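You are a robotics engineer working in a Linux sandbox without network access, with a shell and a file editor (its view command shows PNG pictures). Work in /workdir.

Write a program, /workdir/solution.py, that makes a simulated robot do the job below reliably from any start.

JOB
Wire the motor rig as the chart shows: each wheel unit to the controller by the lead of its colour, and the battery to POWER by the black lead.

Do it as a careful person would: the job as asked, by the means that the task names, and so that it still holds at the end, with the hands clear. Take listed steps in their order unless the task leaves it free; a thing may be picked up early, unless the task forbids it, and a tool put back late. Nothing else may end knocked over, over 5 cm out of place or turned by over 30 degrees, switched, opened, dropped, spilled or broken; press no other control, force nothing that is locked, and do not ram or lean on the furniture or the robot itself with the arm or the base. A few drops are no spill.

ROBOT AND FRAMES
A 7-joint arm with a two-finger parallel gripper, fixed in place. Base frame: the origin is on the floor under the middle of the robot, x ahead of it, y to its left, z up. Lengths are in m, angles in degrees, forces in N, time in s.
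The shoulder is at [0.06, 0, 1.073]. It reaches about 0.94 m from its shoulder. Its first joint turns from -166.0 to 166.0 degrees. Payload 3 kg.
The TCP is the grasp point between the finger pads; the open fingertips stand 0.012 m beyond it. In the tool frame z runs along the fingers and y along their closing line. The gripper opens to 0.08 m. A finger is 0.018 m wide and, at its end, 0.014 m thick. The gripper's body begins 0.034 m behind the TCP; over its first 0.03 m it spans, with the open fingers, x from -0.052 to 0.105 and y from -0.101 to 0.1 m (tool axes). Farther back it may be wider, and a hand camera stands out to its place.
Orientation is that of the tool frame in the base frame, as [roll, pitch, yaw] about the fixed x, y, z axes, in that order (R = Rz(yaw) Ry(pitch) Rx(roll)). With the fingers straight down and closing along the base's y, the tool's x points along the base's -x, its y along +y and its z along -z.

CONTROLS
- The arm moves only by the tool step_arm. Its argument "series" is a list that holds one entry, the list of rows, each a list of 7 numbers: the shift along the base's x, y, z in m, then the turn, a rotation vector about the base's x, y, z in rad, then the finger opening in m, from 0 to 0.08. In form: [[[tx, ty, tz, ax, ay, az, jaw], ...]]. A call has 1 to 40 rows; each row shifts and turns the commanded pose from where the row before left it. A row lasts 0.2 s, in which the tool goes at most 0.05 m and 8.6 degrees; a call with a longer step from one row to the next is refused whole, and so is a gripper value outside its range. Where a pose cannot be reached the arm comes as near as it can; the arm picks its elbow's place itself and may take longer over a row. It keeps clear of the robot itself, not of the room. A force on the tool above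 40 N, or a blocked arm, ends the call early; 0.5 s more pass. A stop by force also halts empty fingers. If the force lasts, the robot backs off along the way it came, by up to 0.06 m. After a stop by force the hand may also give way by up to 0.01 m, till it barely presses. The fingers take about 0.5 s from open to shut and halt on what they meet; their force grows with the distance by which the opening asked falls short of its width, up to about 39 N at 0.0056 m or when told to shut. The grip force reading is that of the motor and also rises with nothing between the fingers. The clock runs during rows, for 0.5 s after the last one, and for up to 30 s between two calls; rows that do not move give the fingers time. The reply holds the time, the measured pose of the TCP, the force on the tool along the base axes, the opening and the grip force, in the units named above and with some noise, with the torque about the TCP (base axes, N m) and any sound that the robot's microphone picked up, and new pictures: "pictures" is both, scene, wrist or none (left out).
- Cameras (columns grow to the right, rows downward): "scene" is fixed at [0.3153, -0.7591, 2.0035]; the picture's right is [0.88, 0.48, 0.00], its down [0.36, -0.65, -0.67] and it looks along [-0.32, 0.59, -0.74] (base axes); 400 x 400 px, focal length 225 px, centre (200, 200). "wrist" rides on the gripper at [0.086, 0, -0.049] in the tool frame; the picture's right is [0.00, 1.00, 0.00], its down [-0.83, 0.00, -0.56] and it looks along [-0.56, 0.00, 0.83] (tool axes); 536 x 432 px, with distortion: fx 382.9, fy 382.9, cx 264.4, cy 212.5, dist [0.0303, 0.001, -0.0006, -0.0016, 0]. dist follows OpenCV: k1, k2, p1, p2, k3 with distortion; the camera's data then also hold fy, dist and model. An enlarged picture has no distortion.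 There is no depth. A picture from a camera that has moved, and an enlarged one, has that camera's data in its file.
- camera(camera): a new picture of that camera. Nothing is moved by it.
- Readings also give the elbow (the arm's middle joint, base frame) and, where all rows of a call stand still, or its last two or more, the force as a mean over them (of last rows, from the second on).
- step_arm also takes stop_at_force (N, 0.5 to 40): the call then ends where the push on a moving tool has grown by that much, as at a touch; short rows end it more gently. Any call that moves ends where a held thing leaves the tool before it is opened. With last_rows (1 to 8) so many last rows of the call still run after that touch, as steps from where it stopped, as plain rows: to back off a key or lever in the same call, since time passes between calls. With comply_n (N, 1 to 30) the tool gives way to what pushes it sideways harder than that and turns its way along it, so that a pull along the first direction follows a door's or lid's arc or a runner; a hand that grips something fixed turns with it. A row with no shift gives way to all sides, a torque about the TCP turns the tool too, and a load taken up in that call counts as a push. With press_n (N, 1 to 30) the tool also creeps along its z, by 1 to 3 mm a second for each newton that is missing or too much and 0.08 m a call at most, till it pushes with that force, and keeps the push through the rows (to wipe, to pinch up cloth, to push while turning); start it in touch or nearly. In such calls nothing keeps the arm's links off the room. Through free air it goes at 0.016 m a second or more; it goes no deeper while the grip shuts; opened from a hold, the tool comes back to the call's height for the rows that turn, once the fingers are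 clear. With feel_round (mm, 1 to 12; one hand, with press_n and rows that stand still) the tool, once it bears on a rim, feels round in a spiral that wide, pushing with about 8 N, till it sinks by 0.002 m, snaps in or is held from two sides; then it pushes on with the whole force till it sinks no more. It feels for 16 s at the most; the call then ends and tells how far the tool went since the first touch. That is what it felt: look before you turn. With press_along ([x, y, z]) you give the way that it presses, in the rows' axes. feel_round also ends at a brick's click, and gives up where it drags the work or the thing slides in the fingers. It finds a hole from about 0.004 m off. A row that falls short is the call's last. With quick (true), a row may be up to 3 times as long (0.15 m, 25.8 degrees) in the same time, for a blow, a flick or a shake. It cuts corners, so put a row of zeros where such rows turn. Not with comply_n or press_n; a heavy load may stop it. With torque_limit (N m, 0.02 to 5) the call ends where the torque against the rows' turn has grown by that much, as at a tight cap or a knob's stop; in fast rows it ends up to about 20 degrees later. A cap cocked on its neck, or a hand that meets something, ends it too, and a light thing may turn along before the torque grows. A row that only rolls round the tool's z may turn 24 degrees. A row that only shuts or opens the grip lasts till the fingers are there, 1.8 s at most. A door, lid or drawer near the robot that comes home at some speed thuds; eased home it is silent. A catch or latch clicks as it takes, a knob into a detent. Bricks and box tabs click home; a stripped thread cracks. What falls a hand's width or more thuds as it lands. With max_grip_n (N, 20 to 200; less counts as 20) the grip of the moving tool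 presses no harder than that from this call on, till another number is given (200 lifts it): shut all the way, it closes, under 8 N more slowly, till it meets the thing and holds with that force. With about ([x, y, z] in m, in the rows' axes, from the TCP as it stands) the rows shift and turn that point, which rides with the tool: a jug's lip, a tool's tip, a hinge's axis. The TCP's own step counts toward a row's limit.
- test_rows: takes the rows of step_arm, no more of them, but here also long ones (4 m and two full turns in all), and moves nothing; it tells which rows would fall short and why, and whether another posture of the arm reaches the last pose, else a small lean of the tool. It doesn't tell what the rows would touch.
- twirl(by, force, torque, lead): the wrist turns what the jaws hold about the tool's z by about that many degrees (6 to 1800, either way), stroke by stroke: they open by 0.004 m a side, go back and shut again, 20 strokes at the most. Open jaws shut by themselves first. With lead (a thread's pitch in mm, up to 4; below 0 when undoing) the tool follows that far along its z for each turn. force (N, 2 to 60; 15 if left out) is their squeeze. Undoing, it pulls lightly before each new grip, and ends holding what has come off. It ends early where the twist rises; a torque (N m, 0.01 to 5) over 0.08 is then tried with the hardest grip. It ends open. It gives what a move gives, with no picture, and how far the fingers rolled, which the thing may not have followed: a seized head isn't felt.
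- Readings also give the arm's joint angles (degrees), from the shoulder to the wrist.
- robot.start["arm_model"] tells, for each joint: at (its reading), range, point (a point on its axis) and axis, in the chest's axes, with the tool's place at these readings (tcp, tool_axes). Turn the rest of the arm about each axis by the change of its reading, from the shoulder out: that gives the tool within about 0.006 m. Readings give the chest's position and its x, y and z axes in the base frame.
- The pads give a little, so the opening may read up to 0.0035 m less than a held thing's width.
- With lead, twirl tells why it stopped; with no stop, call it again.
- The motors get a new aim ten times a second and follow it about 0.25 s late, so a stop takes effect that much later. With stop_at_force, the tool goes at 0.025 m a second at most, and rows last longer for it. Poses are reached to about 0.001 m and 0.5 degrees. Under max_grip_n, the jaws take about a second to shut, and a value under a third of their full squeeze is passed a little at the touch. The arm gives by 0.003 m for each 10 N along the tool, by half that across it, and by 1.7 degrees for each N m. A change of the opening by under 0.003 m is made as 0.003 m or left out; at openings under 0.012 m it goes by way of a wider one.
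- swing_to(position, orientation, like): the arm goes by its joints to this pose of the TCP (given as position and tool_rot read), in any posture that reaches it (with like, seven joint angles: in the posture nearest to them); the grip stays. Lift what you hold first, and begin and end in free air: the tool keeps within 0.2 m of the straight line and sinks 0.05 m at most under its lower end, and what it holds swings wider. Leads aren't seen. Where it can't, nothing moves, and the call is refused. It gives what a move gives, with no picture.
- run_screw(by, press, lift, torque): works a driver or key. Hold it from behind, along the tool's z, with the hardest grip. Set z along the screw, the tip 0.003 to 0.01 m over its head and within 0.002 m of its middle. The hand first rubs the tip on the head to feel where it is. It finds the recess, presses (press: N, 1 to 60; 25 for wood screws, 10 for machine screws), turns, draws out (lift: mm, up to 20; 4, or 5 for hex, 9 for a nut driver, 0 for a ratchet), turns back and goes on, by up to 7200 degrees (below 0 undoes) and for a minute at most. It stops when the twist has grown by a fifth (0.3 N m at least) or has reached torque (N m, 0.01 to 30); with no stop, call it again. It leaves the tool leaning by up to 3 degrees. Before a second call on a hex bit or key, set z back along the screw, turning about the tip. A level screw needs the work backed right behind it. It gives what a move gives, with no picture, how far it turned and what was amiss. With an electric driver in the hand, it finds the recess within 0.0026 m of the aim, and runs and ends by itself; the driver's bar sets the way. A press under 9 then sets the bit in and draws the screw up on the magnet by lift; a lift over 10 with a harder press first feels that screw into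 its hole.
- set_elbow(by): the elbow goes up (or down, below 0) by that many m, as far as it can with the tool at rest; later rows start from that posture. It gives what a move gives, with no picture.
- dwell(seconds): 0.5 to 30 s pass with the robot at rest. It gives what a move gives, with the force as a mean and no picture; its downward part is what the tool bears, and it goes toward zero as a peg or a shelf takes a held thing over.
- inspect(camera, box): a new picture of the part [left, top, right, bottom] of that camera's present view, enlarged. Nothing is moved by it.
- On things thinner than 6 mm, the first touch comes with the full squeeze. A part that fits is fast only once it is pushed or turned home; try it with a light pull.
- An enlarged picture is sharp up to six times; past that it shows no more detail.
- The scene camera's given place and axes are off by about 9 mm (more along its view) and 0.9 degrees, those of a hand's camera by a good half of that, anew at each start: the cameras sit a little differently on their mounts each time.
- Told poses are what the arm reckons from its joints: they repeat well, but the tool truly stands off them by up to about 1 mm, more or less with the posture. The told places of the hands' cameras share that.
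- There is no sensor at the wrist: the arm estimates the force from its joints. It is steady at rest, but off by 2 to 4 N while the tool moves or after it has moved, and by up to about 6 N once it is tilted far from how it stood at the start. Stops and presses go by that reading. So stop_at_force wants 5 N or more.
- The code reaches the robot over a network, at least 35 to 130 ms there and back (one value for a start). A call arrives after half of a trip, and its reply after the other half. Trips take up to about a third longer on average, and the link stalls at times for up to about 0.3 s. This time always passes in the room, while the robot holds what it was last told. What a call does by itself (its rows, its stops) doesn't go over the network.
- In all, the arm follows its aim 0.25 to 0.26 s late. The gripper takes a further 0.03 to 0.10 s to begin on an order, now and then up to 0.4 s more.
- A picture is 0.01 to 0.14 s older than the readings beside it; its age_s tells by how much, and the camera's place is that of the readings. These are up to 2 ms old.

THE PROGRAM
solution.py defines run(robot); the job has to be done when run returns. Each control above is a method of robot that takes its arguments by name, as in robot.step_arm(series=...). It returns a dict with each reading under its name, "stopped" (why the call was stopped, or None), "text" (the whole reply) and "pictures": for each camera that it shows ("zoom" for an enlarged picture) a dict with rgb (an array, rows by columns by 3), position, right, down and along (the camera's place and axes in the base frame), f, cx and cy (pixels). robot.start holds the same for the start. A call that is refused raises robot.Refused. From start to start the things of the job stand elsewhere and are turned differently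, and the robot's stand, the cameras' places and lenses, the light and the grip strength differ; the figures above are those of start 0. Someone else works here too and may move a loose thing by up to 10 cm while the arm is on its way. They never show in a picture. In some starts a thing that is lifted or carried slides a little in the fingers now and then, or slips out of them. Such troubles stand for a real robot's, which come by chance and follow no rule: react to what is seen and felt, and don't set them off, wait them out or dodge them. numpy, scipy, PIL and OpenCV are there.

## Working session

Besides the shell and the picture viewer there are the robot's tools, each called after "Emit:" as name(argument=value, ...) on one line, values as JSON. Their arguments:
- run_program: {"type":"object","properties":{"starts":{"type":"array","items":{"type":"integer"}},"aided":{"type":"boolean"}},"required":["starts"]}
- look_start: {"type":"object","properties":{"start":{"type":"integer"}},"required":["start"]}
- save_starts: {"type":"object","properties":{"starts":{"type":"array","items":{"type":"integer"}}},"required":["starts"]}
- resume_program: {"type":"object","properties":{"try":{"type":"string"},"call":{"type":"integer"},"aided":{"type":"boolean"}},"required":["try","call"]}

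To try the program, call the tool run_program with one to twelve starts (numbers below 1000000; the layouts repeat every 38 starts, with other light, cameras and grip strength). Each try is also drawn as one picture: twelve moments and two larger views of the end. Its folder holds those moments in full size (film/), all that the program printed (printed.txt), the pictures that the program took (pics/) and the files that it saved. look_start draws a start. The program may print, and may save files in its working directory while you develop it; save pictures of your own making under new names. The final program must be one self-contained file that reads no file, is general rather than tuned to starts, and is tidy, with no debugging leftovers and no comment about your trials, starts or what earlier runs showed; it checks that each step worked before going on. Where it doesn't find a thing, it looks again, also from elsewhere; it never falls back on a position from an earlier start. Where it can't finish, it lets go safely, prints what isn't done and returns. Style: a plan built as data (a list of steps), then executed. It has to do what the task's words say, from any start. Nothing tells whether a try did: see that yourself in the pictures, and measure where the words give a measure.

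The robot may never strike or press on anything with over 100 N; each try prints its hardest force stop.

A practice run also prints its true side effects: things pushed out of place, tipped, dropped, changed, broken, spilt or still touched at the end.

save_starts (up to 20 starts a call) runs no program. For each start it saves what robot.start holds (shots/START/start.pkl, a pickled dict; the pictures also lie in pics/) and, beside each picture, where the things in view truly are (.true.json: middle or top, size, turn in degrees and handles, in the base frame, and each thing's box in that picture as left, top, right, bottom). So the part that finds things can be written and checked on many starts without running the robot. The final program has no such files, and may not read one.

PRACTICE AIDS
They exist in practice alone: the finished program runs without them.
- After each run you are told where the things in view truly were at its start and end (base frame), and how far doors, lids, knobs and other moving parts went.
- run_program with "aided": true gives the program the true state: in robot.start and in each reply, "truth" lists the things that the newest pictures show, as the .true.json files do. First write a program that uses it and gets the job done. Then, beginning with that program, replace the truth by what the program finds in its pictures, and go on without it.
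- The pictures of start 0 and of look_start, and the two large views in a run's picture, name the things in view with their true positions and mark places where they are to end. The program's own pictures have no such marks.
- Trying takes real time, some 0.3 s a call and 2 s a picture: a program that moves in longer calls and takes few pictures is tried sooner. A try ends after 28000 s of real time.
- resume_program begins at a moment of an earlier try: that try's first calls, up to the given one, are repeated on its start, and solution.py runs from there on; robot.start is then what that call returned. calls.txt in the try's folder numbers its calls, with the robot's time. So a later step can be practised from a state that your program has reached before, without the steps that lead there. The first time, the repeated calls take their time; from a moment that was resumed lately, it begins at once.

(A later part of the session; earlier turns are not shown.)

Emit:
run_program(starts=[500001,500004,500007,500010,500013,500016,500019,500022,500025,500028,500031,500034])

```text
start 500001: the program ran to its end; ended at 362 s after 182 calls; force stops 0; side effects: none; picture: runs/044_start500001/film.png
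truly, at the start (base frame, m): red motor lead middle [0.266, 0.404, 0.744]; green motor lead middle [0.319, 0.424, 0.743]; blue motor lead middle [0.116, 0.661, 0.743]; black power lead middle [0.563, 0.188, 0.743]; black power plug middle [0.607, 0.314, 0.747], turned -41.0 degrees; black power plug middle [0.682, 0.248, 0.747], turned -41.0 degrees
truly, at the end (base frame, m): red motor lead middle [0.303, 0.506, 0.757]; red motor plug middle [0.352, 0.628, 0.78], turned -45.0 degrees; red motor plug middle [0.427, 0.553, 0.78], turned -45.0 degrees; green motor lead middle [0.447, 0.37, 0.758]; green motor plug middle [0.46, 0.521, 0.78], turned -45.0 degrees; green motor plug middle [0.6, 0.381, 0.78], turned -45.0 degrees; blue motor lead middle [0.316, 0.523, 0.764]; blue motor plug middle [0.282, 0.699, 0.78], turned -45.0 degrees; blue motor plug middle [0.492, 0.488, 0.78], turned -45.0 degrees; black power lead middle [0.519, 0.3, 0.759]; black power plug middle [0.525, 0.456, 0.78], turned -45.0 degrees; black power plug middle [0.678, 0.303, 0.78], turned -45.0 degrees
The rig is wired.

start 500004: the program ran to its end; ended at 350 s after 181 calls; force stops 0; side effects: none; picture: runs/044_start500004/film.png
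truly, at the start (base frame, m): red motor lead middle [0.341, 0.488, 0.743]; green motor lead middle [0.43, 0.39, 0.743]; blue motor lead middle [0.234, 0.652, 0.743]; black power lead middle [0.578, 0.309, 0.743]; black power plug middle [0.707, 0.342, 0.747], turned -54.0 degrees
truly, at the end (base frame, m): red motor lead middle [0.381, 0.57, 0.758]; red motor plug middle [0.423, 0.699, 0.78], turned -45.0 degrees; red motor plug middle [0.498, 0.624, 0.78], turned -45.0 degrees; green motor lead middle [0.517, 0.441, 0.758]; green motor plug middle [0.531, 0.591, 0.78], turned -45.0 degrees; green motor plug middle [0.671, 0.451, 0.78], turned -45.0 degrees; blue motor lead middle [0.387, 0.594, 0.765]; blue motor plug middle [0.352, 0.77, 0.78], turned -45.0 degrees; blue motor plug middle [0.563, 0.559, 0.78], turned -45.0 degrees; black power lead middle [0.59, 0.371, 0.759]; black power plug middle [0.596, 0.527, 0.78], turned -45.0 degrees; black power plug middle [0.749, 0.374, 0.78], turned -45.0 degrees
The rig is wired.

start 500007: the program ran to its end; ended at 360 s after 182 calls; force stops 0; side effects: none; picture: runs/044_start500007/film.png
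truly, at the start (base frame, m): red motor lead middle [0.309, 0.356, 0.743]; red motor plug middle [0.287, 0.487, 0.747], turned -13.0 degrees; red motor plug middle [0.385, 0.465, 0.747], turned -12.0 degrees; green motor lead middle [0.398, 0.274, 0.743]; green motor plug middle [0.462, 0.393, 0.747], turned -50.0 degrees; green motor plug middle [0.524, 0.315, 0.747], turned -51.0 degrees; blue motor lead middle [0.115, 0.461, 0.743]; blue motor plug middle [0.151, 0.59, 0.747], turned -38.0 degrees; blue motor plug middle [0.23, 0.529, 0.747], turned -38.0 degrees; black power lead middle [0.32, 0.254, 0.745]; black power plug middle [0.429, 0.337, 0.747], turned -71.0 degrees; black power plug middle [0.451, 0.239, 0.749], turned -74.0 degrees
truly, at the end (base frame, m): red motor lead middle [0.273, 0.466, 0.758]; red motor plug middle [0.317, 0.593, 0.78], turned -45.0 degrees; red motor plug middle [0.392, 0.518, 0.78], turned -45.0 degrees; green motor lead middle [0.41, 0.336, 0.758]; green motor plug middle [0.425, 0.485, 0.78], turned -45.0 degrees; green motor plug middle [0.565, 0.345, 0.78], turned -45.0 degrees; blue motor lead middle [0.281, 0.487, 0.764]; blue motor plug middle [0.246, 0.664, 0.78], turned -45.0 degrees; blue motor plug middle [0.457, 0.453, 0.78], turned -45.0 degrees; black power lead middle [0.486, 0.263, 0.76]; black power plug middle [0.49, 0.421, 0.78], turned -45.0 degrees; black power plug middle [0.642, 0.268, 0.78], turned -45.0 degrees
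The rig is wired.

start 500010: the program ran to its end; ended at 488 s after 226 calls; force stops 0; side effects: none; picture: runs/044_start500010/film.png
truly, at the start (base frame, m): red motor lead middle [0.346, 0.493, 0.743]; red motor plug middle [0.397, 0.617, 0.747], turned -45.0 degrees; red motor plug middle [0.468, 0.546, 0.747], turned -45.0 degrees; green motor lead middle [0.343, 0.445, 0.744]; green motor plug middle [0.419, 0.555, 0.747], turned -57.0 degrees; green motor plug middle [0.473, 0.471, 0.747], turned -57.0 degrees; blue motor lead middle [0.224, 0.61, 0.743]; blue motor plug middle [0.347, 0.663, 0.747], turned -44.0 degrees; black power lead middle [0.406, 0.261, 0.742]; black power plug middle [0.467, 0.38, 0.747], turned -49.0 degrees; black power plug middle [0.533, 0.305, 0.747], turned -49.0 degrees
truly, at the end (base frame, m): red motor lead middle [0.363, 0.529, 0.759]; red motor plug middle [0.388, 0.664, 0.78], turned -45.0 degrees; red motor plug middle [0.463, 0.589, 0.78], turned -45.0 degrees; green motor lead middle [0.484, 0.403, 0.758]; green motor plug middle [0.495, 0.556, 0.78], turned -45.0 degrees; green motor plug middle [0.635, 0.416, 0.78], turned -45.0 degrees; blue motor lead middle [0.352, 0.558, 0.763]; blue motor plug middle [0.317, 0.734, 0.78], turned -44.0 degrees; blue motor plug middle [0.528, 0.524, 0.78], turned -45.0 degrees; black power lead middle [0.555, 0.335, 0.758]; black power plug middle [0.561, 0.491, 0.78], turned -45.0 degrees; black power plug middle [0.713, 0.339, 0.78], turned -45.0 degrees
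connect the red lead to the controller: the plug has to be freed from another lead first
The rig is wired.

start 500013: the program ran to its end; ended at 394 s after 192 calls; force stops 0; side effects: none; picture: runs/044_start500013/film.png
truly, at the start (base frame, m): red motor lead middle [0.392, 0.41, 0.743]; red motor plug middle [0.475, 0.515, 0.747], turned -60.0 degrees; red motor plug middle [0.525, 0.429, 0.747], turned -60.0 degrees; green motor lead middle [0.584, 0.208, 0.743]; green motor plug middle [0.585, 0.341, 0.747], turned -22.0 degrees; green motor plug middle [0.677, 0.302, 0.747], turned -23.0 degrees; blue motor lead middle [0.269, 0.492, 0.743]; blue motor plug middle [0.316, 0.617, 0.747], turned -43.0 degrees; blue motor plug middle [0.39, 0.549, 0.747], turned -43.0 degrees; black power lead middle [0.531, 0.143, 0.743]; black power plug middle [0.535, 0.275, 0.747], turned -22.0 degrees; black power plug middle [0.627, 0.238, 0.747], turned -24.0 degrees
truly, at the end (base frame, m): red motor lead middle [0.414, 0.466, 0.757]; red motor plug middle [0.459, 0.593, 0.78], turned -45.0 degrees; red motor plug middle [0.534, 0.518, 0.78], turned -45.0 degrees; green motor lead middle [0.552, 0.336, 0.759]; green motor plug middle [0.566, 0.485, 0.78], turned -45.0 degrees; green motor plug middle [0.706, 0.345, 0.78], turned -45.0 degrees; blue motor lead middle [0.423, 0.487, 0.763]; blue motor plug middle [0.388, 0.664, 0.78], turned -45.0 degrees; blue motor plug middle [0.599, 0.453, 0.78], turned -45.0 degrees; black power lead middle [0.627, 0.263, 0.759]; black power plug middle [0.631, 0.421, 0.78], turned -45.0 degrees; black power plug middle [0.784, 0.268, 0.78], turned -45.0 degrees
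The rig is wired.

start 500016: the program ran to its end; ended at 340 s after 181 calls; force stops 0; side effects: none; picture: runs/044_start500016/film.png
truly, at the start (base frame, m): red motor lead middle [0.331, 0.426, 0.743]; red motor plug middle [0.461, 0.458, 0.747], turned -54.0 degrees; green motor lead middle [0.413, 0.332, 0.743]; green motor plug middle [0.502, 0.431, 0.747], turned -64.0 degrees; green motor plug middle [0.546, 0.342, 0.747], turned -64.0 degrees; blue motor lead middle [0.212, 0.459, 0.742]; black power lead middle [0.571, 0.219, 0.743]; black power plug middle [0.642, 0.333, 0.747], turned -54.0 degrees; black power plug middle [0.701, 0.252, 0.747], turned -54.0 degrees
truly, at the end (base frame, m): red motor lead middle [0.377, 0.503, 0.757]; red motor plug middle [0.423, 0.628, 0.78], turned -45.0 degrees; red motor plug middle [0.498, 0.553, 0.78], turned -45.0 degrees; green motor lead middle [0.517, 0.371, 0.758]; green motor plug middle [0.531, 0.521, 0.78], turned -45.0 degrees; green motor plug middle [0.671, 0.381, 0.78], turned -45.0 degrees; blue motor lead middle [0.388, 0.522, 0.764]; blue motor plug middle [0.352, 0.699, 0.78], turned -45.0 degrees; blue motor plug middle [0.563, 0.488, 0.78], turned -45.0 degrees; black power lead middle [0.59, 0.3, 0.759]; black power plug middle [0.596, 0.456, 0.78], turned -45.0 degrees; black power plug middle [0.749, 0.303, 0.78], turned -45.0 degrees
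The rig is wired.

start 500019: the program ran to its end; ended at 395 s after 193 calls; force stops 0; side effects: none; picture: runs/044_start500019/film.png
truly, at the start (base frame, m): green motor lead middle [0.472, 0.278, 0.743]; blue motor lead middle [0.19, 0.615, 0.743]; black power lead middle [0.631, 0.212, 0.743]; black power plug middle [0.68, 0.336, 0.747], turned -44.0 degrees; black power plug middle [0.752, 0.267, 0.747], turned -44.0 degrees
truly, at the end (base frame, m): red motor lead middle [0.337, 0.543, 0.757]; red motor plug middle [0.388, 0.664, 0.78], turned -45.0 degrees; red motor plug middle [0.463, 0.589, 0.78], turned -45.0 degrees; green motor lead middle [0.482, 0.405, 0.758]; green motor plug middle [0.495, 0.556, 0.78], turned -45.0 degrees; green motor plug middle [0.635, 0.416, 0.78], turned -45.0 degrees; blue motor lead middle [0.351, 0.559, 0.764]; blue motor plug middle [0.317, 0.734, 0.78], turned -45.0 degrees; blue motor plug middle [0.528, 0.524, 0.78], turned -45.0 degrees; black power lead middle [0.555, 0.335, 0.759]; black power plug middle [0.561, 0.491, 0.78], turned -45.0 degrees; black power plug middle [0.713, 0.338, 0.78], turned -45.0 degrees
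The rig is wired.

start 500022: the program ran to its end; ended at 350 s after 180 calls; force stops 0; side effects: none; picture: runs/044_start500022/film.png
truly, at the start (base frame, m): red motor lead middle [0.243, 0.441, 0.743]; red motor plug middle [0.37, 0.483, 0.747], turned -50.0 degrees; green motor lead middle [0.34, 0.285, 0.743]; green motor plug middle [0.37, 0.415, 0.747], turned -35.0 degrees; green motor plug middle [0.452, 0.358, 0.747], turned -35.0 degrees; blue motor lead middle [0.019, 0.46, 0.74]; black power lead middle [0.287, 0.177, 0.737]; black power plug middle [0.353, 0.293, 0.747], turned -52.0 degrees; black power plug middle [0.415, 0.214, 0.747], turned -51.0 degrees
truly, at the end (base frame, m): red motor lead middle [0.24, 0.499, 0.758]; red motor plug middle [0.282, 0.628, 0.78], turned -45.0 degrees; red motor plug middle [0.357, 0.553, 0.78], turned -45.0 degrees; green motor lead middle [0.375, 0.371, 0.758]; green motor plug middle [0.389, 0.521, 0.78], turned -45.0 degrees; green motor plug middle [0.529, 0.381, 0.78], turned -45.0 degrees; blue motor lead middle [0.245, 0.523, 0.764]; blue motor plug middle [0.211, 0.699, 0.78], turned -45.0 degrees; blue motor plug middle [0.422, 0.488, 0.78], turned -45.0 degrees; black power lead middle [0.451, 0.298, 0.759]; black power plug middle [0.454, 0.456, 0.78], turned -45.0 degrees; black power plug middle [0.607, 0.303, 0.78], turned -45.0 degrees
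The rig is wired.

start 500025: the program ran to its end; ended at 360 s after 183 calls; force stops 0; side effects: none; picture: runs/044_start500025/film.png
truly, at the start (base frame, m): red motor lead middle [0.355, 0.378, 0.743]; green motor lead middle [0.461, 0.268, 0.743]; green motor plug middle [0.594, 0.28, 0.747], turned -63.0 degrees; blue motor lead middle [0.222, 0.51, 0.743]; black power lead middle [0.49, 0.143, 0.743]; black power plug middle [0.515, 0.275, 0.747], turned -31.0 degrees; black power plug middle [0.599, 0.221, 0.747], turned -32.0 degrees
truly, at the end (base frame, m): red motor lead middle [0.379, 0.43, 0.758]; red motor plug middle [0.423, 0.558, 0.78], turned -45.0 degrees; red motor plug middle [0.498, 0.483, 0.78], turned -45.0 degrees; green motor lead middle [0.517, 0.3, 0.758]; green motor plug middle [0.53, 0.45, 0.78], turned -45.0 degrees; green motor plug middle [0.67, 0.31, 0.78], turned -45.0 degrees; blue motor lead middle [0.387, 0.451, 0.764]; blue motor plug middle [0.352, 0.628, 0.78], turned -45.0 degrees; blue motor plug middle [0.563, 0.418, 0.78], turned -45.0 degrees; black power lead middle [0.592, 0.228, 0.759]; black power plug middle [0.596, 0.385, 0.78], turned -45.0 degrees; black power plug middle [0.749, 0.233, 0.78], turned -45.0 degrees
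The rig is wired.

start 500028: the program ran to its end; ended at 360 s after 180 calls; force stops 0; side effects: none; picture: runs/044_start500028/film.png
truly, at the start (base frame, m): red motor lead middle [0.271, 0.513, 0.743]; red motor plug middle [0.404, 0.528, 0.747], turned -62.0 degrees; green motor lead middle [0.374, 0.329, 0.743]; green motor plug middle [0.378, 0.463, 0.747], turned -22.0 degrees; green motor plug middle [0.469, 0.422, 0.747], turned -24.0 degrees; blue motor lead middle [0.156, 0.576, 0.743]; black power lead middle [0.451, 0.24, 0.743]; black power plug middle [0.491, 0.368, 0.747], turned -35.0 degrees; black power plug middle [0.566, 0.304, 0.747], turned -42.0 degrees
truly, at the end (base frame, m): red motor lead middle [0.308, 0.572, 0.757]; red motor plug middle [0.352, 0.699, 0.78], turned -45.0 degrees; red motor plug middle [0.427, 0.624, 0.78], turned -45.0 degrees; green motor lead middle [0.449, 0.438, 0.76]; green motor plug middle [0.46, 0.592, 0.78], turned -45.0 degrees; green motor plug middle [0.6, 0.452, 0.78], turned -45.0 degrees; blue motor lead middle [0.317, 0.593, 0.763]; blue motor plug middle [0.281, 0.77, 0.78], turned -45.0 degrees; blue motor plug middle [0.492, 0.559, 0.78], turned -45.0 degrees; black power lead middle [0.522, 0.369, 0.758]; black power plug middle [0.525, 0.527, 0.78], turned -45.0 degrees; black power plug middle [0.678, 0.374, 0.78], turned -45.0 degrees
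The rig is wired.

start 500031: the program ran to its end; ended at 373 s after 189 calls; force stops 0; side effects: none; picture: runs/044_start500031/film.png
truly, at the start (base frame, m): red motor lead middle [0.308, 0.384, 0.743]; red motor plug middle [0.372, 0.501, 0.747], turned -51.0 degrees; red motor plug middle [0.435, 0.424, 0.747], turned -51.0 degrees; green motor lead middle [0.343, 0.346, 0.744]; green motor plug middle [0.399, 0.467, 0.747], turned -47.0 degrees; green motor plug middle [0.468, 0.394, 0.747], turned -47.0 degrees; blue motor lead middle [0.08, 0.488, 0.741]; black power lead middle [0.404, 0.191, 0.742]; black power plug middle [0.454, 0.315, 0.747], turned -44.0 degrees; black power plug middle [0.526, 0.246, 0.747], turned -44.0 degrees; wiring chart middle [0.549, 0.775, 0.873], turned -43.0 degrees
truly, at the end (base frame, m): red motor lead middle [0.283, 0.53, 0.758]; red motor plug middle [0.317, 0.664, 0.78], turned -45.0 degrees; red motor plug middle [0.392, 0.589, 0.78], turned -45.0 degrees; green motor lead middle [0.397, 0.434, 0.761]; green motor plug middle [0.424, 0.556, 0.78], turned -45.0 degrees; green motor plug middle [0.564, 0.416, 0.78], turned -45.0 degrees; blue motor lead middle [0.283, 0.557, 0.763]; blue motor plug middle [0.246, 0.734, 0.78], turned -45.0 degrees; blue motor plug middle [0.457, 0.524, 0.78], turned -45.0 degrees; black power lead middle [0.484, 0.336, 0.759]; black power plug middle [0.49, 0.491, 0.78], turned -45.0 degrees; black power plug middle [0.642, 0.339, 0.78], turned -45.0 degrees
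The rig is wired.

start 500034: the program ran to its end; ended at 392 s after 195 calls; force stops 0; side effects: none; picture: runs/044_start500034/film.png
truly, at the start (base frame, m): red motor lead middle [0.279, 0.513, 0.743]; red motor plug middle [0.285, 0.649, 0.747], turned -21.0 degrees; red motor plug middle [0.372, 0.604, 0.747], turned -31.0 degrees; green motor lead middle [0.307, 0.498, 0.745]; green motor plug middle [0.416, 0.572, 0.747], turned -77.0 degrees; green motor plug middle [0.44, 0.475, 0.747], turned -78.0 degrees; blue motor lead middle [0.129, 0.532, 0.742]; blue motor plug middle [0.125, 0.665, 0.747], turned -21.0 degrees; blue motor plug middle [0.219, 0.63, 0.747], turned -21.0 degrees; black power lead middle [0.435, 0.235, 0.742]; black power plug middle [0.435, 0.368, 0.747], turned -22.0 degrees; black power plug middle [0.528, 0.331, 0.747], turned -22.0 degrees
truly, at the end (base frame, m): red motor lead middle [0.304, 0.592, 0.76]; red motor plug middle [0.317, 0.734, 0.78], turned -45.0 degrees; red motor plug middle [0.392, 0.659, 0.78], turned -45.0 degrees; green motor lead middle [0.405, 0.484, 0.758]; green motor plug middle [0.425, 0.627, 0.78], turned -45.0 degrees; green motor plug middle [0.564, 0.487, 0.779], turned -45.0 degrees; blue motor lead middle [0.283, 0.627, 0.764]; blue motor plug middle [0.246, 0.805, 0.78], turned -44.0 degrees; blue motor plug middle [0.457, 0.594, 0.78], turned -45.0 degrees; black power lead middle [0.486, 0.404, 0.759]; black power plug middle [0.49, 0.562, 0.78], turned -45.0 degrees; black power plug middle [0.643, 0.409, 0.78], turned -45.0 degrees
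The rig is wired.
```

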